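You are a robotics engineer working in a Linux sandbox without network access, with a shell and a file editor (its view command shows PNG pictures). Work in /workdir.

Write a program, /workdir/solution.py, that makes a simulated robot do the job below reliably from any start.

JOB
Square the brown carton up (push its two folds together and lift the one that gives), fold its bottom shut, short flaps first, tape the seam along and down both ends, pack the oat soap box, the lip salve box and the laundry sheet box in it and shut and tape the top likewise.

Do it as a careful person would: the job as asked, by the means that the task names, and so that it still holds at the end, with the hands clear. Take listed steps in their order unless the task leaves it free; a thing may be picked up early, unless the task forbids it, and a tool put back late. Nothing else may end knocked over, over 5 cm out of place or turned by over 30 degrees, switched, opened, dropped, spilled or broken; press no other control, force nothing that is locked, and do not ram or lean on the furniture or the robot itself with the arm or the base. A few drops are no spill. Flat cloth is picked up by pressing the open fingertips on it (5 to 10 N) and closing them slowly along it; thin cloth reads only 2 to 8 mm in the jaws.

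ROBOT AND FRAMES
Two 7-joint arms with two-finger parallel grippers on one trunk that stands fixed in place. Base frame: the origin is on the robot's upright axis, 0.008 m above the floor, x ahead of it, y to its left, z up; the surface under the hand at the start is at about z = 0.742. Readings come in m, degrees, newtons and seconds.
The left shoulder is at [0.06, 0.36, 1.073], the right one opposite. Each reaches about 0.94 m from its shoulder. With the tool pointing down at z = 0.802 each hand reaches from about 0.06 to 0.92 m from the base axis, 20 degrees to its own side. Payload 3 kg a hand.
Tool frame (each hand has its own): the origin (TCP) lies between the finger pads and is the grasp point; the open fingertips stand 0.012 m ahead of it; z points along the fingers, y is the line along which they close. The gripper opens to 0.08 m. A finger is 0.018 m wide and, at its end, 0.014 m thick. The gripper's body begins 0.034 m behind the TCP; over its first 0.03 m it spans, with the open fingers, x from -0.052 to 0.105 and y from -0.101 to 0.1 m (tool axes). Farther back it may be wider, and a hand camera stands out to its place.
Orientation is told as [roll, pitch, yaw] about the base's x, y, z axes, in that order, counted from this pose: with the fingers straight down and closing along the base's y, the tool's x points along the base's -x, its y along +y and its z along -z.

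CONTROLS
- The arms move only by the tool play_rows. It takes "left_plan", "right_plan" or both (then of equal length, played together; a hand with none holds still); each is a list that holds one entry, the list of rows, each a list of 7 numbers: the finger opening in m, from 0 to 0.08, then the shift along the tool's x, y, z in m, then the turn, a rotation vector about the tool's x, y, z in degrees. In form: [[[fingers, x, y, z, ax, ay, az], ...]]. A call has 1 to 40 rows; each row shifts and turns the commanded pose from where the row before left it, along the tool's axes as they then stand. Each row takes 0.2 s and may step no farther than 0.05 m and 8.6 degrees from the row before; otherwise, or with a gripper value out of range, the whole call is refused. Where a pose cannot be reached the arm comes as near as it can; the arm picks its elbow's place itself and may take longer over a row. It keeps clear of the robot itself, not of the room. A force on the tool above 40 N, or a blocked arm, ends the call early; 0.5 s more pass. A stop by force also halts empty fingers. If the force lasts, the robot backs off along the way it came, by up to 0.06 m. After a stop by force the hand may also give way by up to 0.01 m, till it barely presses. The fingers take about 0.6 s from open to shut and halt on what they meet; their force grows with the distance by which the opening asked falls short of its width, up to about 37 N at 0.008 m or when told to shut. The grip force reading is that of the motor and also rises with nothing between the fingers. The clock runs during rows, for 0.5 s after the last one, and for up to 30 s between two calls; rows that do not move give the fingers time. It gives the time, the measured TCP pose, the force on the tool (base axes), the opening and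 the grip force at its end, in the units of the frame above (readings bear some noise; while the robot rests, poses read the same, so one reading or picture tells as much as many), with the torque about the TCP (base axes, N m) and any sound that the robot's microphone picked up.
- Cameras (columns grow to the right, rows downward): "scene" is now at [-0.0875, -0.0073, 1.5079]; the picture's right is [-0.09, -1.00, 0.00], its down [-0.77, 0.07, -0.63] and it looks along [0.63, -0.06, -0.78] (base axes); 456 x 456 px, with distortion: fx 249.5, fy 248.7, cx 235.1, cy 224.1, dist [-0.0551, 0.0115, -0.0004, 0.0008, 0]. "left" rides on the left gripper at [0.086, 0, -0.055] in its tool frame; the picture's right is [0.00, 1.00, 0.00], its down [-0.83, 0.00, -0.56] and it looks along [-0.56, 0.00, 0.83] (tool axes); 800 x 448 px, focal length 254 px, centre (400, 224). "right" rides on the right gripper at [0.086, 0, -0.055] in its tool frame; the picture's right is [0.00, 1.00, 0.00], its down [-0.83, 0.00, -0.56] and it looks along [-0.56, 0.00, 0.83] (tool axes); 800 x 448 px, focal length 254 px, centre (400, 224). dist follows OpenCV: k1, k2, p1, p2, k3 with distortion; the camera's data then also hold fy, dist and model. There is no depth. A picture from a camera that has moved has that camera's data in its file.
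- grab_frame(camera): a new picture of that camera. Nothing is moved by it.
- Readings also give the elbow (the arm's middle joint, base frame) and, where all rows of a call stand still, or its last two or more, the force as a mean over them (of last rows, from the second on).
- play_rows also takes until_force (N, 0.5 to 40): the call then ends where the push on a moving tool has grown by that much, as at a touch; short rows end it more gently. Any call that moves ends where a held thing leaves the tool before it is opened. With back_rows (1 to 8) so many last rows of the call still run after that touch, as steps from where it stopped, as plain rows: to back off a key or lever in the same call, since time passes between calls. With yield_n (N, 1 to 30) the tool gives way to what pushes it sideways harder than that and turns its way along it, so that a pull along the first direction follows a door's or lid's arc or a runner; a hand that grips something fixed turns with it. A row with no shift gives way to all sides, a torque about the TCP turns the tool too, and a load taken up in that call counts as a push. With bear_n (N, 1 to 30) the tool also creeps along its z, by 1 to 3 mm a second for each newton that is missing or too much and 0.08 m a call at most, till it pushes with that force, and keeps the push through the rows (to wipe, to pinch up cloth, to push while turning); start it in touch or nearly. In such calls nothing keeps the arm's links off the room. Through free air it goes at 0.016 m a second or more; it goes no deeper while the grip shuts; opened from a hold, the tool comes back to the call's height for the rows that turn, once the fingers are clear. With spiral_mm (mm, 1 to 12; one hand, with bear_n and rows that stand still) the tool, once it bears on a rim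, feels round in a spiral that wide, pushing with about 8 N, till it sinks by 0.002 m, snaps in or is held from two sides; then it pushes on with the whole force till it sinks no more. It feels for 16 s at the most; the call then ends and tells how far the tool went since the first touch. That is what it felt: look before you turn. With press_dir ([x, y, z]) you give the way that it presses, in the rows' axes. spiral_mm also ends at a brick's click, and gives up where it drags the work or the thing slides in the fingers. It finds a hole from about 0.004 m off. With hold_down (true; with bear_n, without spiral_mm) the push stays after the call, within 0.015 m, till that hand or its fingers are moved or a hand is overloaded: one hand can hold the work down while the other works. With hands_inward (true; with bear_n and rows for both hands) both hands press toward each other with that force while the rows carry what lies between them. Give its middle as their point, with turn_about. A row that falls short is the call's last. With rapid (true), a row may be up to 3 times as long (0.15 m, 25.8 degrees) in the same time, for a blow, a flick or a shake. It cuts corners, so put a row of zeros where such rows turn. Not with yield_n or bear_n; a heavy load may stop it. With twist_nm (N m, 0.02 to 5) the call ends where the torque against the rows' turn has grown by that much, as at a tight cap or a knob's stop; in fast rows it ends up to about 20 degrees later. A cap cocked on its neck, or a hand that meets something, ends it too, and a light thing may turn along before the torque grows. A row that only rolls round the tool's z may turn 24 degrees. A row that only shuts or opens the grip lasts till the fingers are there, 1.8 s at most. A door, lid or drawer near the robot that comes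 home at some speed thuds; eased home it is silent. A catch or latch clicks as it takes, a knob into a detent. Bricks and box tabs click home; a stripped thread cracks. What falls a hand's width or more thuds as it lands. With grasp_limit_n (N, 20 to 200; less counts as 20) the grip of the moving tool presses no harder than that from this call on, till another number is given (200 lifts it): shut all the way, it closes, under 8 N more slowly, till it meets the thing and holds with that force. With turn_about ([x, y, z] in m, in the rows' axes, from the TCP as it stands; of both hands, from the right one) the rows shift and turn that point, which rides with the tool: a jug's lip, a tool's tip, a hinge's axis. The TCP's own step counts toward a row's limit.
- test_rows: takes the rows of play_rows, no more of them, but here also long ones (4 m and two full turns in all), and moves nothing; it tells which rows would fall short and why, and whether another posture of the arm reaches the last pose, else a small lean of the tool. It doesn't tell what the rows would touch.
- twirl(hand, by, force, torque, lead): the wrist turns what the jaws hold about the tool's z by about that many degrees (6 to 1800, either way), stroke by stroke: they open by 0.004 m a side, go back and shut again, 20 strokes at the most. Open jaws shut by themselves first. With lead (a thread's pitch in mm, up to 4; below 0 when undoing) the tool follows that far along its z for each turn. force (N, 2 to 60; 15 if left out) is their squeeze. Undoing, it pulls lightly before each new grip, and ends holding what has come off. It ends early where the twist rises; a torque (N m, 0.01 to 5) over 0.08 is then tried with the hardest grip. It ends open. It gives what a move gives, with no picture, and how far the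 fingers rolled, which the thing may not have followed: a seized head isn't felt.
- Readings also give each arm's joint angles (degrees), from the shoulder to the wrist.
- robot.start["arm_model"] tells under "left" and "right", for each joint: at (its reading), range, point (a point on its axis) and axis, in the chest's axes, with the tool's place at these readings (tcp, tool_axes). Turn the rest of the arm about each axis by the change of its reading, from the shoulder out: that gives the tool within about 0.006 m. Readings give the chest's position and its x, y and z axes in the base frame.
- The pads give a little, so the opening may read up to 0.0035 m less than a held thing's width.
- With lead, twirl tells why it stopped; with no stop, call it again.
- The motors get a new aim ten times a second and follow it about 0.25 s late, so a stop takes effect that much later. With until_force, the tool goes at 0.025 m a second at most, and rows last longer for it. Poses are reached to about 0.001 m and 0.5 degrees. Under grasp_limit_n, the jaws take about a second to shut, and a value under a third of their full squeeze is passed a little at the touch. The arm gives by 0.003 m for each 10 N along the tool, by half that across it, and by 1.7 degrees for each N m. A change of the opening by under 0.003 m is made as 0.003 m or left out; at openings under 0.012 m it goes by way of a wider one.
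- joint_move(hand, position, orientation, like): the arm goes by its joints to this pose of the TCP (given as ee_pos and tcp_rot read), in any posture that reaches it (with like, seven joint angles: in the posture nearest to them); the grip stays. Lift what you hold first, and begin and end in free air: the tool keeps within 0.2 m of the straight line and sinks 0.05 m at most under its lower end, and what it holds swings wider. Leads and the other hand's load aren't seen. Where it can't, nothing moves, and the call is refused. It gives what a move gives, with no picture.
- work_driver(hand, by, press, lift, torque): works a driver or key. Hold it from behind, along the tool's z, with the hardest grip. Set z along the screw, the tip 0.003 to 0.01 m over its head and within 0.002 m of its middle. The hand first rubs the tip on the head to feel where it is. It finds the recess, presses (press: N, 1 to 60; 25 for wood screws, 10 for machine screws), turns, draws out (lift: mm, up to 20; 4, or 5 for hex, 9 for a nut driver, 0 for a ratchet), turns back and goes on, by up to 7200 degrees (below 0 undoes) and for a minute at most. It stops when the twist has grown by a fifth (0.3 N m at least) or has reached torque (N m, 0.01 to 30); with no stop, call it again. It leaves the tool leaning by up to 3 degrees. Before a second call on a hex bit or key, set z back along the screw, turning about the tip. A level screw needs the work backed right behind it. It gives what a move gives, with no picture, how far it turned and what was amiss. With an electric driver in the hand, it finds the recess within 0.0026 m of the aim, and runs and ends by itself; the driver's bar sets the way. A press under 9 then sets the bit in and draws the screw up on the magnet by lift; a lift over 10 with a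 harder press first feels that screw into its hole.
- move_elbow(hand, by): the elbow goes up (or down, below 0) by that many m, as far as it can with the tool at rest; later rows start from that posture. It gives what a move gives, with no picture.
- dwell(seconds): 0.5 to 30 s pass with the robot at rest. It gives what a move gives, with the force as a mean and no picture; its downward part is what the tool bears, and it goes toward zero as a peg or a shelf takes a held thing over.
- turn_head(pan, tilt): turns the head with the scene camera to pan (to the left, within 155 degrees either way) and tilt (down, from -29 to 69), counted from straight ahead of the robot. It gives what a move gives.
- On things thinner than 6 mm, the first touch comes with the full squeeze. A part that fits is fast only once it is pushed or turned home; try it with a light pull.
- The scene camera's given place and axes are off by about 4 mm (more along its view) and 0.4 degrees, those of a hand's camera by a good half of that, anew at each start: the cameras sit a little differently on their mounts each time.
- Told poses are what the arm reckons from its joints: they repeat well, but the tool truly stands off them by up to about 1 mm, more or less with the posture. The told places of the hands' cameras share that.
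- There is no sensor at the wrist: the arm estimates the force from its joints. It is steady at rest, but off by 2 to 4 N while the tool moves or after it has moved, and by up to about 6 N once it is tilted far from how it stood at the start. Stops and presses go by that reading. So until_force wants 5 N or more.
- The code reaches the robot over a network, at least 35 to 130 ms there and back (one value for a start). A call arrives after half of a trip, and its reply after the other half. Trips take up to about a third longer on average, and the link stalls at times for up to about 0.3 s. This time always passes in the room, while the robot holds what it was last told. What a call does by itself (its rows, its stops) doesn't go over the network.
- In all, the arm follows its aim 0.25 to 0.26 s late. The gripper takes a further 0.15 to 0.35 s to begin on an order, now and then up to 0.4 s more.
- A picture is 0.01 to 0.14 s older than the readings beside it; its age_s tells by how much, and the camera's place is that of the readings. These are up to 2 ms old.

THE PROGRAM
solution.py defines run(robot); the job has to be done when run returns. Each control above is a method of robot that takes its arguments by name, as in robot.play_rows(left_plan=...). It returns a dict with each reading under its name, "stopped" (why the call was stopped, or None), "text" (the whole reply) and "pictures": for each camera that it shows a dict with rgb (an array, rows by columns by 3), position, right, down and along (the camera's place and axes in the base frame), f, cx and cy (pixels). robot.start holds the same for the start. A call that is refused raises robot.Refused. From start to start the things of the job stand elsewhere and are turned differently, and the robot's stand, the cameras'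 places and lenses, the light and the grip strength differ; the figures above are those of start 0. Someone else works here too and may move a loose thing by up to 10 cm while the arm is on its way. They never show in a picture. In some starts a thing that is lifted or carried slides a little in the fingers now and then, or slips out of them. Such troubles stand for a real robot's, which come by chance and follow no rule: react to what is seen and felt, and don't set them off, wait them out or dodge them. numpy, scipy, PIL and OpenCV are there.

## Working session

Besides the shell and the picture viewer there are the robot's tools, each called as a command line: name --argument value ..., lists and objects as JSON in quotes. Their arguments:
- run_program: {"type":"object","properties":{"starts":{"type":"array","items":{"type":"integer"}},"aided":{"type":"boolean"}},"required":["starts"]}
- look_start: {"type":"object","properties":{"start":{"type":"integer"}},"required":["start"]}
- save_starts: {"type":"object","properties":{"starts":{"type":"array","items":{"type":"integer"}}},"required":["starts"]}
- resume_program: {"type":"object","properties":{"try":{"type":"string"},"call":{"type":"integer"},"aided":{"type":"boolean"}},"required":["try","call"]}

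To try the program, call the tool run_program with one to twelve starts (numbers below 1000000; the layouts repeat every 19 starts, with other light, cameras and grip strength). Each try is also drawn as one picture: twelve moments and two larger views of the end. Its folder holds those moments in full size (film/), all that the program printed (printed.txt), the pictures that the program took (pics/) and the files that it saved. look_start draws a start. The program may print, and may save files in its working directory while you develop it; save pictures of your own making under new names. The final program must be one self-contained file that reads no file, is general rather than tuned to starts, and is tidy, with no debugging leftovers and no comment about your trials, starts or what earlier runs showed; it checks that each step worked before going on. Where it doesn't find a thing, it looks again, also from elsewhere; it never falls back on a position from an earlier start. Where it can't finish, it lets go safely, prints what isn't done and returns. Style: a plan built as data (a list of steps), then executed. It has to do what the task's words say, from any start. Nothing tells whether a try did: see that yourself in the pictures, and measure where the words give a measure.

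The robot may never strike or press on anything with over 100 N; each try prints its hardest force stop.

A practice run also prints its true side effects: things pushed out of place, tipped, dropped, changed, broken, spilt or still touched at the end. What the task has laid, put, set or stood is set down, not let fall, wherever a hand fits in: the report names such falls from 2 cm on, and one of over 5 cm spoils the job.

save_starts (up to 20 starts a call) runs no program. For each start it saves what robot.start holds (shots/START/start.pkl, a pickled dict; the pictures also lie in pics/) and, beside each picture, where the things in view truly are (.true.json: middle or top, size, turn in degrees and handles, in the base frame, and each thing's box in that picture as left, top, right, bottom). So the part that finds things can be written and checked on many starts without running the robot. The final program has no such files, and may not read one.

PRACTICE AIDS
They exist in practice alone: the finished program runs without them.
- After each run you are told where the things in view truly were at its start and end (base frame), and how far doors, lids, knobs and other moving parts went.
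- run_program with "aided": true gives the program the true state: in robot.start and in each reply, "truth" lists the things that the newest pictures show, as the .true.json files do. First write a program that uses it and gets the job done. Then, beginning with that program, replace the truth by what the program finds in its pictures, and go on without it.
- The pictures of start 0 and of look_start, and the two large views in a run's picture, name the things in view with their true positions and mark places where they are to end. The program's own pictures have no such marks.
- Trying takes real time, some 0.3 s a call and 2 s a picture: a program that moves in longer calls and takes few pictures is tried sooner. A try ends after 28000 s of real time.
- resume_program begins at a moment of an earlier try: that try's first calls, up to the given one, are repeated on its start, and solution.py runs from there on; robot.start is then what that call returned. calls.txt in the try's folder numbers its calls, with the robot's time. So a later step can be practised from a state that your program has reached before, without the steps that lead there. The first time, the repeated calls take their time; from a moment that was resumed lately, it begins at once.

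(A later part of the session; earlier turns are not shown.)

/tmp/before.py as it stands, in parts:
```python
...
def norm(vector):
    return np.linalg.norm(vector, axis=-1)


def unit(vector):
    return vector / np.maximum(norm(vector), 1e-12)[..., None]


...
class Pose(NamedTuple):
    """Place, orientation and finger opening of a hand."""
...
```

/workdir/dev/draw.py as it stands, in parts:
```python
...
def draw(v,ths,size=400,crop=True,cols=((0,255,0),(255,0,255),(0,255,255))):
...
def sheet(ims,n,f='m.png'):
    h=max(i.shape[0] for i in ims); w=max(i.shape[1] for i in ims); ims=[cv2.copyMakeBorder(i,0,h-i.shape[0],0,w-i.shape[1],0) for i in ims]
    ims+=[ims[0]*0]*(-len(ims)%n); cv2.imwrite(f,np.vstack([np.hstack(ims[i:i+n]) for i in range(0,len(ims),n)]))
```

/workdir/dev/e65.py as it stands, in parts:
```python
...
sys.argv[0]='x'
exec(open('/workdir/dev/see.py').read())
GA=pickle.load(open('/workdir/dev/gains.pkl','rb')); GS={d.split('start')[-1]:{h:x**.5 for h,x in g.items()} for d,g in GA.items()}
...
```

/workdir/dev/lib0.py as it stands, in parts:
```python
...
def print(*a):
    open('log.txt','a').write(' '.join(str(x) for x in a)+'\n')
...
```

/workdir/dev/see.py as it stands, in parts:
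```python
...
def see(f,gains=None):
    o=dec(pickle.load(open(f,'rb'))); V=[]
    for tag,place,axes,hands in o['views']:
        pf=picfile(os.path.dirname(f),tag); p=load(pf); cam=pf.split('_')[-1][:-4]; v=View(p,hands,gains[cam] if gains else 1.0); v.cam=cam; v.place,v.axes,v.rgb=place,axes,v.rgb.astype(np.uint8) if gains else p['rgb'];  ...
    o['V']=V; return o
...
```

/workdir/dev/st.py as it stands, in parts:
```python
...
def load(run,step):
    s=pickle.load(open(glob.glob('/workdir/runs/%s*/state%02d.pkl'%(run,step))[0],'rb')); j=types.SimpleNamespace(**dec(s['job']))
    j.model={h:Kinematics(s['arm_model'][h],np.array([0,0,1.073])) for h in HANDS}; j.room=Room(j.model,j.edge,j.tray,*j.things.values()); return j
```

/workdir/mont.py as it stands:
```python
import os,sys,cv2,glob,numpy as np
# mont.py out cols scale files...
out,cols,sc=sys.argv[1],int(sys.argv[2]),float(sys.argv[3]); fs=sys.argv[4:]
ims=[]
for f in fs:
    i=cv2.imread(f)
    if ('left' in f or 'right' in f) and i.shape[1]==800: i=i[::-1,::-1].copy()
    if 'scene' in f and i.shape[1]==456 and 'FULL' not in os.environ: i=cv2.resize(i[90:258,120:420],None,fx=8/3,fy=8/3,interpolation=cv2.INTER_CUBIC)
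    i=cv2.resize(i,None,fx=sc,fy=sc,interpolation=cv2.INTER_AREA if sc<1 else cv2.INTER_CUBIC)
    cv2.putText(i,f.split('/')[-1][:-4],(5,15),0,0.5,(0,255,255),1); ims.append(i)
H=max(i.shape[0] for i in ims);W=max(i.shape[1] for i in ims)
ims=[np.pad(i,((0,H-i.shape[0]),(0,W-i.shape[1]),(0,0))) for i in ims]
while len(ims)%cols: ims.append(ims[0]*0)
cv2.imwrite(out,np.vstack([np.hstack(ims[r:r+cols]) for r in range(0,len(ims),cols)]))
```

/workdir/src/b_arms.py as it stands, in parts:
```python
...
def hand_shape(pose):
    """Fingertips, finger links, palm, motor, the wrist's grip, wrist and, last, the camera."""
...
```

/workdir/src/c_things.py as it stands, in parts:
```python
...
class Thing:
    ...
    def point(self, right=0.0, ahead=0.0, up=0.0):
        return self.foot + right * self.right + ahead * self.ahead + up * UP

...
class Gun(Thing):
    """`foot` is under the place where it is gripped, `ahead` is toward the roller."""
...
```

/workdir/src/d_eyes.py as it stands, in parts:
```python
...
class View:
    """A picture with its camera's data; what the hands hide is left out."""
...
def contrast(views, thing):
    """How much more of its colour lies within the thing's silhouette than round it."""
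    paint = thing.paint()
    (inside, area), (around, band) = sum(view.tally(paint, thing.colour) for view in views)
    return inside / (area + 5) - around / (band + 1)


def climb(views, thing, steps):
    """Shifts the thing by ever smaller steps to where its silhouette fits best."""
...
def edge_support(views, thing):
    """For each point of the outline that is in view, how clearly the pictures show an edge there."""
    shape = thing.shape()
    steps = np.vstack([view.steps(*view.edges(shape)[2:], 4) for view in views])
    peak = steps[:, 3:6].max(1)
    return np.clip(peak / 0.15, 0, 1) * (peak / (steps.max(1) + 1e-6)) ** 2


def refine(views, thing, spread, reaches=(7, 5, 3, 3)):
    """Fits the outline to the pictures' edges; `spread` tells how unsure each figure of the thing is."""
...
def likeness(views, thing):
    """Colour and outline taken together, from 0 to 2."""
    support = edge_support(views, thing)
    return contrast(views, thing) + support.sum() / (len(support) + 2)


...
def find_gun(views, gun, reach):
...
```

run_program --starts '[1000,1001,1002,1003,1004,1005,1006,1007,1008,1009]' --aided false

```text
start 1000: the program ran to its end; ended at 584 s after 312 calls; force stops 0; side effects: none; picture: runs/080_start1000/film.png
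truly, at the start (base frame, m): brown carton middle [0.686, 0.025, 0.746], turned -101.0 degrees; oat soap box middle [0.521, 0.427, 0.765], turned -168.0 degrees; brown carton inside top [0.643, 0.034, 0.823], turned -101.0 degrees; lip salve box middle [0.533, 0.344, 0.76], turned -177.0 degrees; laundry sheet box middle [0.544, 0.265, 0.764], turned -170.0 degrees; toiletries tray middle [0.532, 0.348, 0.75], turned -172.0 degrees; brown carton back wall middle [0.657, -0.122, 0.755], turned to 178.0 degrees (shut 90.0, open 0.0); brown carton back bottom flap middle [0.57, -0.105, 0.755], turned to 0.0 degrees (shut 90.0, open 0.0); brown carton back top flap middle [0.745, -0.139, 0.755], turned to 0.0 degrees (shut 90.0, open 0.0); brown carton front bottom flap middle [0.599, 0.042, 0.746], turned to 0.0 degrees (shut 90.0, open 0.0); brown carton left bottom flap middle [0.61, 0.076, 0.753], turned to 0.0 degrees (shut 90.0, open 0.0); brown carton left wall middle [0.693, 0.06, 0.753], turned to 2.0 degrees (shut 90.0, open 0.0); brown carton front top flap middle [0.774, 0.008, 0.746], turned to 0.0 degrees (shut 90.0, open 0.0); red tape gun middle [0.709, -0.389, 0.774], turned 7.0 degrees; brown carton left top flap middle [0.776, 0.043, 0.753], turned to 0.0 degrees (shut 90.0, open 0.0)
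truly, at the end (base frame, m): brown carton middle [0.614, -0.05, 0.871], turned -9.0 degrees; oat soap box middle [0.521, 0.427, 0.765], turned -168.0 degrees; brown carton inside top [0.627, 0.026, 0.916], turned -9.0 degrees; lip salve box middle [0.533, 0.344, 0.76], turned -177.0 degrees; laundry sheet box middle [0.544, 0.265, 0.764], turned -170.0 degrees; brown carton left bottom flap middle [0.557, 0.036, 0.919], turned to 88.8 degrees (shut 90.0, open 0.0); brown carton back bottom flap middle [0.641, 0.07, 0.945], turned to 53.2 degrees (shut 90.0, open 0.0); brown carton left wall middle [0.52, 0.044, 0.871], turned to 87.4 degrees (shut 90.0, open 0.0); brown carton back wall middle [0.646, 0.1, 0.871], turned to 92.6 degrees (shut 90.0, open 0.0); brown carton front bottom flap middle [0.619, -0.02, 0.945], turned to 53.2 degrees (shut 90.0, open 0.0); toiletries tray middle [0.532, 0.348, 0.75], turned -172.0 degrees; brown carton left top flap middle [0.52, 0.044, 0.786], turned to 0.1 degrees (shut 90.0, open 0.0); brown carton right bottom flap middle [0.703, 0.015, 0.919], turned to 88.8 degrees (shut 90.0, open 0.0); brown carton back top flap middle [0.646, 0.1, 0.782], turned to 0.5 degrees (shut 90.0, open 0.0)
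truly, parts that move: brown carton back wall turns from 90 (shut) to 0 (open) degrees: 178 at the start, 46.4 to 178 on the way, 92.6 at the end; brown carton back bottom flap turns from 90 (shut) to 0 (open) degrees: 0 at the start, -1.3 to 90.3 on the way, 53.2 at the end; brown carton back top flap turns from 90 (shut) to 0 (open) degrees: 0 at the start, 0 to 0.7 on the way, 0.5 at the end; brown carton front bottom flap turns from 90 (shut) to 0 (open) degrees: 0 at the start, -0.8 to 90.3 on the way, 53.2 at the end; brown carton left bottom flap turns from 90 (shut) to 0 (open) degrees: 0 at the start, 0 to 144.1 on the way, 88.8 at the end; brown carton left wall turns from 90 (shut) to 0 (open) degrees: 2 at the start, 2 to 133.6 on the way, 87.4 at the end; brown carton front top flap turns from 90 (shut) to 0 (open) degrees: 0 at the start, 0 to 1 on the way, 1 at the end; brown carton left top flap turns from 90 (shut) to 0 (open) degrees: 0 at the start, 0 to 0.1 on the way, 0.1 at the end
Could not tape the bottom's seam along and down both ends: stopped in row 6 (right hand): the held thing left the tool; the commanded pose is now the measured one
Could not tape the bottom's seam along and down both ends: the tape gun is not to be seen
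Could not tape the bottom's seam along and down both ends: the tape gun is not to be seen
Could not tape the bottom's seam along and down both ends: the tape gun is not to be seen
Could not tape the bottom's seam along and down both ends: the tape gun is not to be seen
Could not tape the bottom's seam along and down both ends: the tape gun is not to be seen
Could not tape the bottom's seam along and down both ends: the tape gun is not to be seen
Could not tape the bottom's seam along and down both ends: the tape gun is not to be seen
Not done: tape the bottom's seam along and down both ends; turn the carton over; pack the oat soap box; pack the lip salve box; pack the laundry sheet box; fold the top's short flaps; fold the top's long flaps; tape the top's seam along and down both ends; take the hands away

start 1001: the program ran to its end; ended at 1066 s after 554 calls; force stops 0; side effects: none; picture: runs/080_start1001/film.png
truly, at the start (base frame, m): brown carton middle [0.707, -0.277, 0.753], turned -109.0 degrees; oat soap box middle [0.794, -0.029, 0.771], turned 61.0 degrees; brown carton inside top [0.665, -0.262, 0.83], turned -109.0 degrees; lip salve box middle [0.723, 0.016, 0.766], turned 52.0 degrees; laundry sheet box middle [0.656, 0.059, 0.77], turned 59.0 degrees; brown carton back bottom flap middle [0.575, -0.39, 0.762], turned to 0.0 degrees (shut 90.0, open 0.0); brown carton front bottom flap middle [0.623, -0.248, 0.753], turned to 0.0 degrees (shut 90.0, open 0.0); brown carton left bottom flap middle [0.638, -0.216, 0.759], turned to 0.0 degrees (shut 90.0, open 0.0); brown carton back wall middle [0.659, -0.419, 0.762], turned to 178.0 degrees (shut 90.0, open 0.0); brown carton left wall middle [0.719, -0.243, 0.759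], turned to 2.0 degrees (shut 90.0, open 0.0)
truly, at the end (base frame, m): brown carton middle [0.63, -0.3, 0.803], turned -170.0 degrees; brown carton right top flap middle [0.541, -0.236, 0.85], turned to 90.0 degrees (shut 90.0, open 0.0); brown carton front top flap middle [0.623, -0.262, 0.854], turned to 90.3 degrees (shut 90.0, open 0.0); brown carton right wall middle [0.503, -0.244, 0.803], turned to 87.5 degrees (shut 90.0, open 0.0); brown carton back top flap middle [0.604, -0.187, 0.854], turned to 90.3 degrees (shut 90.0, open 0.0); red tape gun middle [0.642, -0.669, 0.78], turned -12.0 degrees
truly, parts that move: brown carton back bottom flap turns from 90 (shut) to 0 (open) degrees: 0 at the start, -1.5 to 90.3 on the way, 90 at the end; brown carton front bottom flap turns from 90 (shut) to 0 (open) degrees: 0 at the start, -1.3 to 90.3 on the way, 90 at the end; brown carton left bottom flap turns from 90 (shut) to 0 (open) degrees: 0 at the start, 0 to 144.7 on the way, 89.7 at the end; brown carton back wall turns from 90 (shut) to 0 (open) degrees: 178 at the start, 46.3 to 178 on the way, 92.5 at the end; brown carton left wall turns from 90 (shut) to 0 (open) degrees: 2 at the start, 2 to 133.7 on the way, 87.5 at the end; brown carton right bottom flap turns from 90 (shut) to 0 (open) degrees: -0 at the start, -0 to 145.7 on the way, 89.7 at the end; brown carton back top flap turns from 90 (shut) to 0 (open) degrees: 0 at the start, -102.8 to 90.3 on the way, 90.3 at the end; brown carton front top flap turns from 90 (shut) to 0 (open) degrees: 0 at the start, -102.3 to 90.4 on the way, 90.3 at the end
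Could not tape the top's seam along and down both ends: stopped in row 5 (right hand): the held thing left the tool; the commanded pose is now the measured one
Could not tape the top's seam along and down both ends: stopped in row 16 (right hand): the held thing left the tool; the commanded pose is now the measured one

start 1002: the program ran to its end; ended at 1087 s after 552 calls; force stops 0; side effects: none; picture: runs/080_start1002/film.png
truly, at the start (base frame, m): brown carton middle [0.608, -0.033, 0.743], turned -98.0 degrees; oat soap box middle [0.643, 0.22, 0.761], turned 59.0 degrees; brown carton inside top [0.563, -0.027, 0.819], turned -98.0 degrees; lip salve box middle [0.574, 0.269, 0.756], turned 50.0 degrees; laundry sheet box middle [0.509, 0.315, 0.76], turned 57.0 degrees; brown carton back bottom flap middle [0.499, -0.169, 0.752], turned to 0.0 degrees (shut 90.0, open 0.0); toiletries tray middle [0.578, 0.266, 0.746], turned 55.0 degrees; brown carton back wall middle [0.587, -0.181, 0.752], turned to 178.0 degrees (shut 90.0, open 0.0); brown carton front bottom flap middle [0.52, -0.021, 0.743], turned to 0.0 degrees (shut 90.0, open 0.0); brown carton back top flap middle [0.675, -0.194, 0.752], turned to 0.0 degrees (shut 90.0, open 0.0); brown carton left bottom flap middle [0.528, 0.014, 0.749], turned to 0.0 degrees (shut 90.0, open 0.0); brown carton left wall middle [0.612, 0.002, 0.749], turned to 2.0 degrees (shut 90.0, open 0.0); brown carton front top flap middle [0.696, -0.045, 0.743], turned to 0.0 degrees (shut 90.0, open 0.0); brown carton left top flap middle [0.697, -0.01, 0.749], turned to 0.0 degrees (shut 90.0, open 0.0); red tape gun middle [0.626, -0.461, 0.77], turned -12.0 degrees
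truly, at the end (base frame, m): brown carton middle [0.642, -0.16, 0.793], turned -160.0 degrees; toiletries tray middle [0.578, 0.267, 0.746], turned 55.0 degrees; red tape gun middle [0.628, -0.46, 0.77], turned -11.0 degrees; brown carton back top flap middle [0.597, -0.054, 0.844], turned to 90.3 degrees (shut 90.0, open 0.0); brown carton back wall middle [0.584, -0.018, 0.793], turned to 92.3 degrees (shut 90.0, open 0.0)
truly, parts that move: brown carton back bottom flap turns from 90 (shut) to 0 (open) degrees: 0 at the start, -1.5 to 90.3 on the way, 90 at the end; brown carton back wall turns from 90 (shut) to 0 (open) degrees: 178 at the start, 46.4 to 178 on the way, 92.3 at the end; brown carton front bottom flap turns from 90 (shut) to 0 (open) degrees: 0 at the start, -1.3 to 90.3 on the way, 90 at the end; brown carton back top flap turns from 90 (shut) to 0 (open) degrees: 0 at the start, -102.4 to 90.3 on the way, 90.3 at the end; brown carton left bottom flap turns from 90 (shut) to 0 (open) degrees: 0 at the start, 0 to 145.1 on the way, 89.7 at the end; brown carton left wall turns from 90 (shut) to 0 (open) degrees: 2 at the start, 2 to 133.6 on the way, 87.7 at the end; brown carton front top flap turns from 90 (shut) to 0 (open) degrees: 0 at the start, -102.1 to 90.3 on the way, 90.3 at the end; brown carton left top flap turns from 90 (shut) to 0 (open) degrees: 0 at the start, 0 to 143.7 on the way, 90 at the end
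Could not tape the bottom's seam along and down both ends: stopped in row 23 (right hand): the held thing left the tool; the commanded pose is now the measured one
Could not tape the bottom's seam along and down both ends: stopped in row 9 (right hand): the held thing left the tool; the commanded pose is now the measured one

start 1003: the program ran to its end; ended at 929 s after 529 calls; force stops 0; side effects: none; picture: runs/080_start1003/film.png
truly, at the start (base frame, m): brown carton middle [0.691, -0.191, 0.76], turned -99.0 degrees; oat soap box middle [0.608, 0.09, 0.778], turned -75.0 degrees; brown carton inside top [0.647, -0.184, 0.836], turned -99.0 degrees; lip salve box middle [0.69, 0.105, 0.773], turned -84.0 degrees; laundry sheet box middle [0.769, 0.12, 0.777], turned -77.0 degrees; brown carton back bottom flap middle [0.581, -0.325, 0.769], turned to 0.0 degrees (shut 90.0, open 0.0); brown carton back wall middle [0.668, -0.339, 0.769], turned to 178.0 degrees (shut 90.0, open 0.0); brown carton front bottom flap middle [0.604, -0.177, 0.76], turned to 0.0 degrees (shut 90.0, open 0.0); brown carton left bottom flap middle [0.613, -0.143, 0.766], turned to 0.0 degrees (shut 90.0, open 0.0); toiletries tray middle [0.686, 0.105, 0.763], turned -79.0 degrees; brown carton back top flap middle [0.756, -0.352, 0.769], turned to 0.0 degrees (shut 90.0, open 0.0); brown carton left wall middle [0.697, -0.156, 0.766], turned to 2.0 degrees (shut 90.0, open 0.0); brown carton front top flap middle [0.779, -0.204, 0.76], turned to 0.0 degrees (shut 90.0, open 0.0); brown carton left top flap middle [0.781, -0.169, 0.766], turned to 0.0 degrees (shut 90.0, open 0.0)
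truly, at the end (base frame, m): brown carton middle [0.676, -0.227, 0.884], turned 11.0 degrees; oat soap box middle [0.608, 0.09, 0.778], turned -75.0 degrees; brown carton inside top [0.661, -0.152, 0.929], turned 11.0 degrees; lip salve box middle [0.69, 0.105, 0.773], turned -84.0 degrees; laundry sheet box middle [0.769, 0.12, 0.777], turned -77.0 degrees; brown carton left bottom flap middle [0.592, -0.166, 0.931], turned to 89.9 degrees (shut 90.0, open 0.0); brown carton left wall middle [0.554, -0.172, 0.884], turned to 88.0 degrees (shut 90.0, open 0.0); brown carton front bottom flap middle [0.668, -0.19, 0.935], turned to 90.2 degrees (shut 90.0, open 0.0)
truly, parts that move: brown carton back bottom flap turns from 90 (shut) to 0 (open) degrees: 0 at the start, -1.5 to 90.3 on the way, 90.2 at the end; brown carton back wall turns from 90 (shut) to 0 (open) degrees: 178 at the start, 46.4 to 178 on the way, 92 at the end; brown carton front bottom flap turns from 90 (shut) to 0 (open) degrees: 0 at the start, -1.4 to 90.4 on the way, 90.2 at the end; brown carton left bottom flap turns from 90 (shut) to 0 (open) degrees: 0 at the start, 0 to 142.9 on the way, 89.9 at the end; brown carton back top flap turns from 90 (shut) to 0 (open) degrees: 0 at the start, 0 to 1.2 on the way, 0.3 at the end; brown carton left wall turns from 90 (shut) to 0 (open) degrees: 2 at the start, 2 to 133.6 on the way, 88 at the end; brown carton front top flap turns from 90 (shut) to 0 (open) degrees: 0 at the start, -0.1 to 1.9 on the way, 1.9 at the end; brown carton left top flap turns from 90 (shut) to 0 (open) degrees: 0 at the start, 0 to 0.1 on the way, 0.1 at the end
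Could not tape the bottom's seam along and down both ends: the tape does not hold all along
Could not tape the bottom's seam along and down both ends: the tape does not hold all along
Could not tape the bottom's seam along and down both ends: the tape does not hold all along
Could not tape the bottom's seam along and down both ends: the right hand could not reach its pose
Could not tape the bottom's seam along and down both ends: the right hand could not reach its pose
Could not tape the bottom's seam along and down both ends: the right hand could not reach its pose
Could not tape the bottom's seam along and down both ends: the right hand could not reach its pose
Could not tape the bottom's seam along and down both ends: the right hand could not reach its pose
Not done: tape the bottom's seam along and down both ends; turn the carton over; pack the oat soap box; pack the lip salve box; pack the laundry sheet box; fold the top's short flaps; fold the top's long flaps; tape the top's seam along and down both ends; take the hands away

start 1004: the program ran to its end; ended at 921 s after 466 calls; force stops 0; side effects: none; picture: runs/080_start1004/film.png
truly, at the start (base frame, m): brown carton middle [0.672, -0.286, 0.756], turned -100.0 degrees; oat soap box middle [0.649, -0.081, 0.774], turned 14.0 degrees; brown carton inside top [0.628, -0.278, 0.832], turned -100.0 degrees; lip salve box middle [0.634, 0.002, 0.769], turned 5.0 degrees; laundry sheet box middle [0.621, 0.08, 0.773], turned 12.0 degrees; toiletries tray middle [0.635, -0.002, 0.759], turned 10.0 degrees; brown carton back bottom flap middle [0.559, -0.418, 0.765], turned to 0.0 degrees (shut 90.0, open 0.0); brown carton front bottom flap middle [0.585, -0.271, 0.756],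 turned to 0.0 degrees (shut 90.0, open 0.0); brown carton left bottom flap middle [0.594, -0.237, 0.762], turned to 0.0 degrees (shut 90.0, open 0.0); brown carton back wall middle [0.647, -0.433, 0.765], turned to 178.0 degrees (shut 90.0, open 0.0); brown carton left wall middle [0.678, -0.251, 0.762], turned to 2.0 degrees (shut 90.0, open 0.0); brown carton back top flap middle [0.734, -0.448, 0.765], turned to 0.0 degrees (shut 90.0, open 0.0); brown carton front top flap middle [0.76, -0.3, 0.756], turned to 0.0 degrees (shut 90.0, open 0.0); brown carton left top flap middle [0.762, -0.265, 0.762], turned to 0.0 degrees (shut 90.0, open 0.0)
truly, at the end (base frame, m): brown carton middle [0.603, -0.369, 0.806], turned -170.0 degrees; brown carton right top flap middle [0.514, -0.305, 0.853], turned to 90.0 degrees (shut 90.0, open 0.0); brown carton front top flap middle [0.597, -0.331, 0.857], turned to 90.3 degrees (shut 90.0, open 0.0); brown carton right wall middle [0.476, -0.313, 0.806], turned to 87.4 degrees (shut 90.0, open 0.0); brown carton back top flap middle [0.577, -0.256, 0.857], turned to 90.3 degrees (shut 90.0, open 0.0); brown carton left top flap middle [0.66, -0.282, 0.853], turned to 90.0 degrees (shut 90.0, open 0.0); brown carton back wall middle [0.57, -0.218, 0.806], turned to 92.6 degrees (shut 90.0, open 0.0)
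truly, parts that move: brown carton back bottom flap turns from 90 (shut) to 0 (open) degrees: 0 at the start, -1.5 to 90.3 on the way, 90 at the end; brown carton front bottom flap turns from 90 (shut) to 0 (open) degrees: 0 at the start, -1.5 to 90.3 on the way, 90 at the end; brown carton left bottom flap turns from 90 (shut) to 0 (open) degrees: 0 at the start, 0 to 144 on the way, 89.7 at the end; brown carton back wall turns from 90 (shut) to 0 (open) degrees: 178 at the start, 46.1 to 178 on the way, 92.6 at the end; brown carton left wall turns from 90 (shut) to 0 (open) degrees: 2 at the start, 2 to 133.9 on the way, 87.4 at the end; brown carton back top flap turns from 90 (shut) to 0 (open) degrees: 0 at the start, -101.7 to 90.3 on the way, 90.3 at the end; brown carton front top flap turns from 90 (shut) to 0 (open) degrees: 0 at the start, -102.5 to 90.3 on the way, 90.3 at the end; brown carton left top flap turns from 90 (shut) to 0 (open) degrees: 0 at the start, 0 to 145.5 on the way, 90 at the end

start 1005: the program ran to its end; ended at 1041 s after 528 calls; force stops 0; side effects: none; picture: runs/080_start1005/film.png
truly, at the start (base frame, m): brown carton middle [0.553, -0.179, 0.75], turned -61.0 degrees; oat soap box middle [0.641, 0.202, 0.768], turned -175.0 degrees; brown carton inside top [0.514, -0.201, 0.827], turned -61.0 degrees; lip salve box middle [0.643, 0.118, 0.763], turned 176.0 degrees; laundry sheet box middle [0.645, 0.038, 0.767], turned -177.0 degrees; brown carton back bottom flap middle [0.547, -0.353, 0.759], turned to 0.0 degrees (shut 90.0, open 0.0); toiletries tray middle [0.643, 0.122, 0.753], turned -179.0 degrees; brown carton back wall middle [0.625, -0.311, 0.759], turned to 178.0 degrees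 (shut 90.0, open 0.0); brown carton front bottom flap middle [0.475, -0.222, 0.75], turned to 0.0 degrees (shut 90.0, open 0.0); brown carton left bottom flap middle [0.462, -0.189, 0.756], turned to 0.0 degrees (shut 90.0, open 0.0); brown carton left wall middle [0.536, -0.148, 0.756], turned to 2.0 degrees (shut 90.0, open 0.0); brown carton back top flap middle [0.703, -0.269, 0.759], turned to 0.0 degrees (shut 90.0, open 0.0); brown carton front top flap middle [0.631, -0.137, 0.75], turned to 0.0 degrees (shut 90.0, open 0.0); brown carton left top flap middle [0.611, -0.108, 0.756], turned to 0.0 degrees (shut 90.0, open 0.0); red tape gun middle [0.642, -0.607, 0.777], turned 17.0 degrees; orange t-shirt middle [0.917, 0.257, 0.784], its own corners (two of the hem, then the upper outer ends) [[0.923, 0.178, 0.754], [0.914, 0.25, 0.754], [1.015, 0.307, 0.753], [0.841, 0.202, 0.753]], the middle of its top edge [0.94, 0.341, 0.757], 21% lying open
truly, at the end (base frame, m): brown carton middle [0.63, -0.33, 0.801], turned -170.0 degrees; brown carton right top flap middle [0.542, -0.267, 0.847], turned to 90.0 degrees (shut 90.0, open 0.0); brown carton front top flap middle [0.624, -0.292, 0.851], turned to 90.3 degrees (shut 90.0, open 0.0); brown carton right wall middle [0.504, -0.274, 0.801], turned to 88.2 degrees (shut 90.0, open 0.0); red tape gun middle [0.643, -0.606, 0.777], turned 17.0 degrees; brown carton back top flap middle [0.605, -0.217, 0.851], turned to 90.3 degrees (shut 90.0, open 0.0); toiletries tray middle [0.643, 0.122, 0.753], turned -179.0 degrees; brown carton left top flap middle [0.687, -0.243, 0.847], turned to 90.0 degrees (shut 90.0, open 0.0)
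truly, parts that move: brown carton back bottom flap turns from 90 (shut) to 0 (open) degrees: 0 at the start, -0.5 to 90.3 on the way, 90 at the end; brown carton back wall turns from 90 (shut) to 0 (open) degrees: 178 at the start, 46.2 to 178 on the way, 91.8 at the end; brown carton front bottom flap turns from 90 (shut) to 0 (open) degrees: 0 at the start, 0 to 90.3 on the way, 90 at the end; brown carton left bottom flap turns from 90 (shut) to 0 (open) degrees: 0 at the start, 0 to 144.2 on the way, 89.7 at the end; brown carton left wall turns from 90 (shut) to 0 (open) degrees: 2 at the start, 2 to 133.8 on the way, 88.2 at the end; brown carton back top flap turns from 90 (shut) to 0 (open) degrees: 0 at the start, -102.8 to 90.3 on the way, 90.3 at the end; brown carton front top flap turns from 90 (shut) to 0 (open) degrees: 0 at the start, -102.5 to 90.3 on the way, 90.3 at the end; brown carton left top flap turns from 90 (shut) to 0 (open) degrees: 0 at the start, 0 to 142.8 on the way, 90 at the end

start 1006: the program ran to its end; ended at 873 s after 437 calls; force stops 0; side effects: none; picture: runs/080_start1006/film.png
truly, at the start (base frame, m): brown carton middle [0.559, -0.207, 0.746], turned -59.0 degrees; oat soap box middle [0.503, 0.209, 0.764], turned -131.0 degrees; brown carton inside top [0.521, -0.23, 0.823], turned -59.0 degrees; lip salve box middle [0.562, 0.149, 0.759], turned -140.0 degrees; laundry sheet box middle [0.619, 0.093, 0.763], turned -133.0 degrees; brown carton back bottom flap middle [0.56, -0.381, 0.755], turned to 0.0 degrees (shut 90.0, open 0.0); brown carton front bottom flap middle [0.483, -0.253, 0.746], turned to 0.0 degrees (shut 90.0, open 0.0); brown carton left bottom flap middle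 [0.468, -0.221, 0.753], turned to 0.0 degrees (shut 90.0, open 0.0); brown carton back wall middle [0.636, -0.336, 0.755], turned to 178.0 degrees (shut 90.0, open 0.0); brown carton left wall middle [0.541, -0.177, 0.753], turned to 2.0 degrees (shut 90.0, open 0.0); brown carton back top flap middle [0.712, -0.29, 0.755], turned to 0.0 degrees (shut 90.0, open 0.0); toiletries tray middle [0.559, 0.152, 0.749], turned -135.0 degrees; brown carton front top flap middle [0.635, -0.161, 0.746], turned to 0.0 degrees (shut 90.0, open 0.0); brown carton left top flap middle [0.613, -0.133, 0.753], turned to 0.0 degrees (shut 90.0, open 0.0); red tape gun middle [0.679, -0.523, 0.773], turned -3.0 degrees; orange t-shirt middle [0.877, 0.28, 0.78], its own corners (two of the hem, then the upper outer ends) [[0.887, 0.201, 0.75], [0.874, 0.273, 0.75], [0.972, 0.335, 0.75], [0.804, 0.22, 0.75]], the middle of its top edge [0.894, 0.365, 0.754], 21% lying open
truly, at the end (base frame, m): brown carton middle [0.611, -0.237, 0.797], turned -160.0 degrees; toiletries tray middle [0.56, 0.152, 0.749], turned -135.0 degrees; brown carton right top flap middle [0.513, -0.19, 0.844], turned to 90.0 degrees (shut 90.0, open 0.0); brown carton front top flap middle [0.598, -0.202, 0.847], turned to 90.3 degrees (shut 90.0, open 0.0); red tape gun middle [0.679, -0.523, 0.773], turned -3.0 degrees; brown carton right wall middle [0.477, -0.204, 0.797], turned to 88.0 degrees (shut 90.0, open 0.0)
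truly, parts that move: brown carton back bottom flap turns from 90 (shut) to 0 (open) degrees: 0 at the start, -0.7 to 90.3 on the way, 90 at the end; brown carton front bottom flap turns from 90 (shut) to 0 (open) degrees: 0 at the start, 0 to 90.3 on the way, 90 at the end; brown carton left bottom flap turns from 90 (shut) to 0 (open) degrees: 0 at the start, 0 to 143.3 on the way, 89.7 at the end; brown carton back wall turns from 90 (shut) to 0 (open) degrees: 178 at the start, 45.9 to 178 on the way, 92 at the end; brown carton left wall turns from 90 (shut) to 0 (open) degrees: 2 at the start, 2 to 134.1 on the way, 88 at the end; brown carton back top flap turns from 90 (shut) to 0 (open) degrees: 0 at the start, -101.5 to 90.3 on the way, 90.3 at the end; brown carton front top flap turns from 90 (shut) to 0 (open) degrees: 0 at the start, -102.8 to 90.3 on the way, 90.3 at the end; brown carton left top flap turns from 90 (shut) to 0 (open) degrees: 0 at the start, 0 to 143.4 on the way, 90 at the end

start 1007: the program ran to its end; ended at 985 s after 500 calls; force stops 0; side effects: none; picture: runs/080_start1007/film.png
truly, at the start (base frame, m): brown carton middle [0.635, -0.165, 0.744], turned -86.0 degrees; oat soap box middle [0.562, 0.257, 0.762], turned -156.0 degrees; brown carton inside top [0.59, -0.168, 0.821], turned -86.0 degrees; lip salve box middle [0.592, 0.178, 0.757], turned -165.0 degrees; laundry sheet box middle [0.619, 0.103, 0.761], turned -158.0 degrees; toiletries tray middle [0.59, 0.182, 0.747], turned -160.0 degrees; brown carton back bottom flap middle [0.558, -0.321, 0.753], turned to 0.0 degrees (shut 90.0, open 0.0); brown carton front bottom flap middle [0.546, -0.171, 0.744], turned to 0.0 degrees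 (shut 90.0, open 0.0); brown carton left bottom flap middle [0.548, -0.136, 0.751], turned to 0.0 degrees (shut 90.0, open 0.0); brown carton back wall middle [0.646, -0.314, 0.753], turned to 178.0 degrees (shut 90.0, open 0.0); brown carton left wall middle [0.632, -0.13, 0.751], turned to 2.0 degrees (shut 90.0, open 0.0); brown carton back top flap middle [0.735, -0.307, 0.753], turned to 0.0 degrees (shut 90.0, open 0.0); brown carton front top flap middle [0.724, -0.158, 0.744], turned to 0.0 degrees (shut 90.0, open 0.0); brown carton left top flap middle [0.717, -0.123, 0.751], turned to 0.0 degrees (shut 90.0, open 0.0); orange t-shirt middle [0.924, 0.31, 0.778], its own corners (two of the hem, then the upper outer ends) [[0.937, 0.232, 0.748], [0.922, 0.303, 0.748], [1.017, 0.369, 0.747], [0.854, 0.248, 0.747]], the middle of its top edge [0.939, 0.396, 0.751], 21% lying open; washing tub middle [0.934, 0.308, 0.777], turned -84.0 degrees
truly, at the end (base frame, m): brown carton middle [0.677, -0.274, 0.795], turned -170.0 degrees; toiletries tray middle [0.59, 0.182, 0.747], turned -160.0 degrees; brown carton right top flap middle [0.588, -0.211, 0.841], turned to 90.0 degrees (shut 90.0, open 0.0); brown carton right wall middle [0.551, -0.218, 0.795], turned to 88.1 degrees (shut 90.0, open 0.0); brown carton front top flap middle [0.67, -0.236, 0.845], turned to 90.3 degrees (shut 90.0, open 0.0)
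truly, parts that move: brown carton back bottom flap turns from 90 (shut) to 0 (open) degrees: 0 at the start, -0.8 to 90.3 on the way, 90 at the end; brown carton front bottom flap turns from 90 (shut) to 0 (open) degrees: 0 at the start, -0.1 to 90.3 on the way, 90 at the end; brown carton left bottom flap turns from 90 (shut) to 0 (open) degrees: 0 at the start, 0 to 144.1 on the way, 89.7 at the end; brown carton back wall turns from 90 (shut) to 0 (open) degrees: 178 at the start, 46.3 to 178 on the way, 91.9 at the end; brown carton left wall turns from 90 (shut) to 0 (open) degrees: 2 at the start, 2 to 133.7 on the way, 88.1 at the end; brown carton back top flap turns from 90 (shut) to 0 (open) degrees: 0 at the start, -102.1 to 90.3 on the way, 90.3 at the end; brown carton front top flap turns from 90 (shut) to 0 (open) degrees: 0 at the start, -101.1 to 90.3 on the way, 90.3 at the end; brown carton left top flap turns from 90 (shut) to 0 (open) degrees: 0 at the start, 0 to 144.1 on the way, 90 at the end
Could not pack the laundry sheet box: the laundry sheet box is not between the fingers

start 1008: the program ran to its end; ended at 953 s after 488 calls; force stops 0; side effects: none; picture: runs/080_start1008/film.png
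truly, at the start (base frame, m): brown carton middle [0.622, -0.04, 0.761], turned -107.0 degrees; oat soap box middle [0.616, 0.213, 0.78], turned 71.0 degrees; brown carton inside top [0.58, -0.026, 0.838], turned -107.0 degrees; lip salve box middle [0.539, 0.246, 0.775], turned 62.0 degrees; laundry sheet box middle [0.466, 0.277, 0.779], turned 69.0 degrees; brown carton back bottom flap middle [0.493, -0.156, 0.77], turned to 0.0 degrees (shut 90.0, open 0.0); brown carton back wall middle [0.578, -0.183, 0.77], turned to 178.0 degrees (shut 90.0, open 0.0); brown carton front bottom flap middle [0.538, -0.013, 0.761], turned to 0.0 degrees (shut 90.0, open 0.0); brown carton left bottom flap middle [0.552, 0.019, 0.768], turned to 0.0 degrees (shut 90.0, open 0.0); brown carton left wall middle [0.633, -0.006, 0.768], turned to 2.0 degrees (shut 90.0, open 0.0); toiletries tray middle [0.543, 0.244, 0.765], turned 67.0 degrees; brown carton back top flap middle [0.663, -0.209, 0.77], turned to 0.0 degrees (shut 90.0, open 0.0); brown carton front top flap middle [0.707, -0.066, 0.761], turned to 0.0 degrees (shut 90.0, open 0.0); brown carton left top flap middle [0.714, -0.031, 0.768], turned to 0.0 degrees (shut 90.0, open 0.0); orange t-shirt middle [0.885, 0.392, 0.795], its own corners (two of the hem, then the upper outer ends) [[0.898, 0.314, 0.765], [0.882, 0.385, 0.765], [0.977, 0.453, 0.765], [0.815, 0.329, 0.765]], the middle of its top edge [0.898, 0.478, 0.769], 21% lying open; washing tub middle [0.894, 0.39, 0.795], turned -83.0 degrees
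truly, at the end (base frame, m): brown carton middle [0.671, -0.208, 0.812], turned -170.0 degrees; toiletries tray middle [0.543, 0.244, 0.765], turned 67.0 degrees; red tape gun middle [0.687, -0.466, 0.789], turned -9.0 degrees
truly, parts that move: brown carton back bottom flap turns from 90 (shut) to 0 (open) degrees: 0 at the start, -1.5 to 90.3 on the way, 90 at the end; brown carton back wall turns from 90 (shut) to 0 (open) degrees: 178 at the start, 46.1 to 178 on the way, 92.1 at the end; brown carton front bottom flap turns from 90 (shut) to 0 (open) degrees: 0 at the start, -1.3 to 90.3 on the way, 90 at the end; brown carton left bottom flap turns from 90 (shut) to 0 (open) degrees: 0 at the start, 0 to 144 on the way, 89.7 at the end; brown carton left wall turns from 90 (shut) to 0 (open) degrees: 2 at the start, 2 to 133.9 on the way, 87.9 at the end; brown carton back top flap turns from 90 (shut) to 0 (open) degrees: 0 at the start, -102.3 to 90.3 on the way, 90.3 at the end; brown carton front top flap turns from 90 (shut) to 0 (open) degrees: 0 at the start, -102.4 to 90.3 on the way, 90.3 at the end; brown carton left top flap turns from 90 (shut) to 0 (open) degrees: 0 at the start, 0 to 145.6 on the way, 90 at the end
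Could not pack the laundry sheet box: stopped in row 4 (left hand): the held thing left the tool; the commanded pose is now the measured one

start 1009: the program ran to its end; ended at 913 s after 427 calls; force stops 8, the hardest at 55 N; side effects: none; picture: runs/080_start1009/film.png
truly, at the start (base frame, m): brown carton middle [0.562, -0.277, 0.759], turned -85.0 degrees; oat soap box middle [0.535, 0.166, 0.777], turned -148.0 degrees; brown carton inside top [0.517, -0.281, 0.836], turned -85.0 degrees; lip salve box middle [0.575, 0.092, 0.772], turned -157.0 degrees; laundry sheet box middle [0.613, 0.022, 0.776], turned -150.0 degrees; brown carton front bottom flap middle [0.473, -0.285, 0.759], turned to 0.0 degrees (shut 90.0, open 0.0); brown carton left bottom flap middle [0.474, -0.249, 0.766], turned to 0.0 degrees (shut 90.0, open 0.0); brown carton back bottom flap middle [0.486, -0.434, 0.768], turned to 0.0 degrees (shut 90.0, open 0.0); toiletries tray middle [0.573, 0.096, 0.762], turned -152.0 degrees; brown carton left wall middle [0.559, -0.242, 0.766], turned to 2.0 degrees (shut 90.0, open 0.0); brown carton back wall middle [0.575, -0.426, 0.768], turned to 178.0 degrees (shut 90.0, open 0.0); brown carton left top flap middle [0.643, -0.234, 0.766], turned to 0.0 degrees (shut 90.0, open 0.0); brown carton front top flap middle [0.65, -0.269, 0.759], turned to 0.0 degrees (shut 90.0, open 0.0); brown carton back top flap middle [0.663, -0.418, 0.768], turned to 0.0 degrees (shut 90.0, open 0.0); red tape gun middle [0.594, -0.64, 0.786], turned 9.0 degrees
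truly, at the end (base frame, m): brown carton middle [0.53, -0.278, 0.81], turned 140.0 degrees; oat soap box middle [0.579, -0.218, 0.777], turned -129.0 degrees; lip salve box middle [0.576, -0.219, 0.804], turned -130.0 degrees; laundry sheet box middle [0.576, -0.22, 0.83], turned -130.0 degrees; brown carton front top flap middle [0.532, -0.275, 0.898], turned to 6.0 degrees (shut 90.0, open 0.0); brown carton left top flap middle [0.663, -0.289, 0.895], turned to 0.1 degrees (shut 90.0, open 0.0); red tape gun middle [0.595, -0.641, 0.786], turned 9.0 degrees; toiletries tray middle [0.573, 0.096, 0.762], turned -152.0 degrees; brown carton right top flap middle [0.491, -0.146, 0.895], turned to -0.0 degrees (shut 90.0, open 0.0); brown carton left wall middle [0.663, -0.289, 0.81], turned to 88.2 degrees (shut 90.0, open 0.0); brown carton back top flap middle [0.622, -0.16, 0.898], turned to 5.9 degrees (shut 90.0, open 0.0)
truly, parts that move: brown carton front bottom flap turns from 90 (shut) to 0 (open) degrees: 0 at the start, -0.5 to 90.3 on the way, 90.1 at the end; brown carton left bottom flap turns from 90 (shut) to 0 (open) degrees: 0 at the start, 0 to 142.7 on the way, 89.8 at the end; brown carton back bottom flap turns from 90 (shut) to 0 (open) degrees: 0 at the start, -1.2 to 90.3 on the way, 90.1 at the end; brown carton left wall turns from 90 (shut) to 0 (open) degrees: 2 at the start, 2 to 133.8 on the way, 88.2 at the end; brown carton back wall turns from 90 (shut) to 0 (open) degrees: 178 at the start, 46.2 to 178 on the way, 91.8 at the end; brown carton left top flap turns from 90 (shut) to 0 (open) degrees: 0 at the start, 0 to 0.1 on the way, 0.1 at the end; brown carton front top flap turns from 90 (shut) to 0 (open) degrees: 0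 at the start, -102.5 to 25.3 on the way, 6 at the end; brown carton back top flap turns from 90 (shut) to 0 (open) degrees: 0 at the start, -101.5 to 25.6 on the way, 5.9 at the end
Could not fold the top's short flaps: stopped in row 12 (left hand): the force on the tool passed its limit at 55 N (the readings are from after the stop); the commanded pose is now the measured one
Could not fold the top's short flaps: stopped in row 19 (left hand): the force on the tool passed its limit at 46 N (the readings are from after the stop) (hand on the other arm); the commanded pose is now the measured one
Could not fold the top's short flaps: stopped in row 19 (left hand): the force on the tool passed its limit at 46 N (the readings are from after the stop) (hand on the other arm); the commanded pose is now the measured one
Could not fold the top's short flaps: stopped in row 19 (right hand): the force on the tool passed its limit at 49 N (the readings are from after the stop) (hand on the other arm); the commanded pose is now the measured one
Could not fold the top's short flaps: stopped in row 19 (left hand): the force on the tool passed its limit at 54 N (the readings are from after the stop) (hand on the other arm); the commanded pose is now the measured one
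Could not fold the top's short flaps: stopped in row 18 (left hand): the force on the tool passed its limit at 52 N (the readings are from after the stop) (hand on the other arm); the commanded pose is now the measured one
Could not fold the top's short flaps: stopped in row 19 (left hand): the force on the tool passed its limit at 51 N (the readings are from after the stop) (hand on the other arm); the commanded pose is now the measured one
Could not fold the top's short flaps: stopped in row 19 (left hand): the force on the tool passed its limit at 47 N (the readings are from after the stop) (hand on the other arm); the commanded pose is now the measured one
Not done: fold the top's short flaps; fold the top's long flaps; tape the top's seam along and down both ends; take the hands away
```

```bash
cd /workdir; cp -r src src_080; d=runs/080_start1000; ls $d/pics/*.png | sort -t/ -k4 -n | tail -22 | head -12 | xargs -n1 basename | tr '\n' ' '; grep -n "" $d/calls.txt | sed -n 132,165p | cut -d: -f2 | tr '\n' ';'; python3 mont.py m.png 3 0.66 $(ls $d/pics/*.png | sort -t/ -k4 -n | tail -7) $d/film/11_*.png
```

```text
279_right.png 287_left.png 288_right.png 292_right.png 295_right.png 297_right.png 301_right.png 304_right.png 311_left.png 312_right.png 317_right.png 320_right.png 132 284.2 s play_rows;133 284.2 s grab_frame;134 284.3 s grab_frame;135 287.9 s play_rows;136 288.0 s grab_frame;137 288.0 s grab_frame;138 290.2 s joint_move;139 291.7 s play_rows;140 291.8 s grab_frame;141 296.1 s play_rows;142 297.2 s play_rows;143 298.9 s play_rows;144 301.1 s play_rows;145 302.3 s play_rows;146 303.5 s play_rows;147 304.6 s play_rows;148 306.4 s joint_move;149 308.0 s play_rows;150 309.3 s play_rows;151 313.5 s joint_move;152 315.7 s joint_move;153 318.2 s joint_move;154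 318.2 s grab_frame;155 318.3 s grab_frame;156 321.6 s joint_move;157 324.0 s joint_move;158 325.6 s play_rows;159 325.6 s grab_frame;160 328.3 s play_rows;161 332.3 s joint_move;162 332.3 s grab_frame;163 335.6 s joint_move;164 335.6 s grab_frame;165 338.9 s joint_move;
```

View /workdir/m.png

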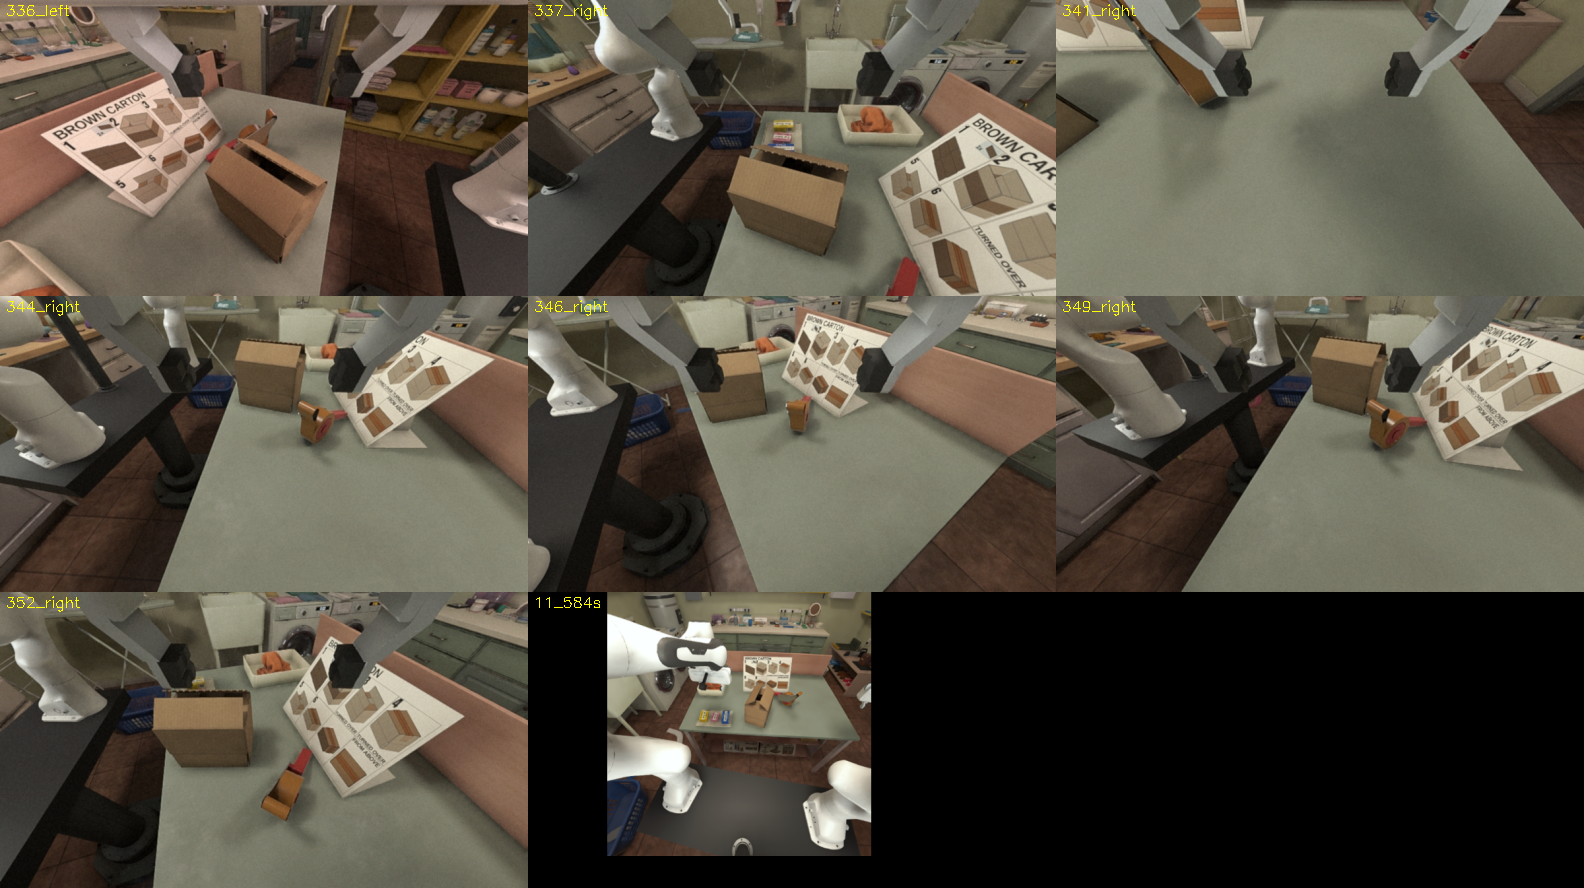

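```bash
cd /workdir; export OMP_NUM_THREADS=1; cat >> dev/see.py <<'E'
def pv(f,gains=1.0,opening=0.08):
    p=load(f); cam=np.array([p['right'],p['down'],p['along']]); loc=np.array([[0,1,0],[-0.83,0,-0.56],[-0.56,0,0.83]]); ax=cam.T@unit(loc)
    v=View(p,hand_shape(Pose(p['position']-ax@[0.086,0,-0.055],ax,opening)),gains); v.rgb=v.rgb.astype(np.uint8); return v
E
cat > dev/e67.py <<'E'
import sys,warnings
warnings.simplefilter('ignore')
sys.argv[0]='x'
exec(open('/workdir/dev/see.py').read())
V=[pv('/workdir/runs/080_start1000/pics/%s.png'%n) for n in ('344_right','346_right','349_right','352_right','336_left')]
G=[Gun(np.array([x,y,0.744]),h,270) for x in np.arange(.7,.85,.02) for y in np.arange(-.35,-.15,.02) for h in range(-160,-100,10)]
g=max(G,key=lambda g:contrast(V[:4],g)); 
C=[refine(V[:4],replace(g,foot=g.point(ahead=a),heading=g.heading+h),[0.01,0.01,0,4]) for a in np.arange(-.04,.041,.01) for h in (-8,0,8)]
g=max(C,key=lambda g:likeness(V[:4],g)); print(g)
for v in V:
    r=refine([v],g,[0.01,0.01,0,4]); c=refine([v],climb([v],g,[0.008,0.008,0,5]),[0.01,0.01,0,4]); print([(round(contrast([v],a),2),edge_support([v],a).mean().round(2),round(1000*norm(a.foot-g.foot))) for a in (g,r,c)],find_gun([v],Gun(np.array([.67,-.41,.744]),7),0.6))
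sheet([draw(v,[g],330,True) for v in V[:4]],4)
E
python3 dev/e67.py
```

```text
Gun(foot=array([ 0.828, -0.198,  0.744]), heading=np.float64(-110.70650516729934), roll=270)
[(np.float64(0.36), np.float32(0.44), 0), (np.float64(0.34), np.float32(0.43), 4), (np.float64(0.47), np.float32(0.46), 16)] None
[(np.float64(0.04), np.float32(0.48), 0), (np.float64(0.04), np.float32(0.51), 3), (np.float64(0.05), np.float32(0.38), 10)] None
[(np.float64(0.41), np.float32(0.55), 0), (np.float64(0.43), np.float32(0.59), 3), (np.float64(0.47), np.float32(0.5), 22)] None
[(np.float64(0.03), np.float32(0.29), 0), (np.float64(0.02), np.float32(0.33), 5), (np.float64(0.51), np.float32(0.7), 57)] None
[(np.float64(-0.07), np.float32(0.34), 0), (np.float64(-0.07), np.float32(0.39), 10), (np.float64(0.23), np.float32(0.39), 41)] None
```

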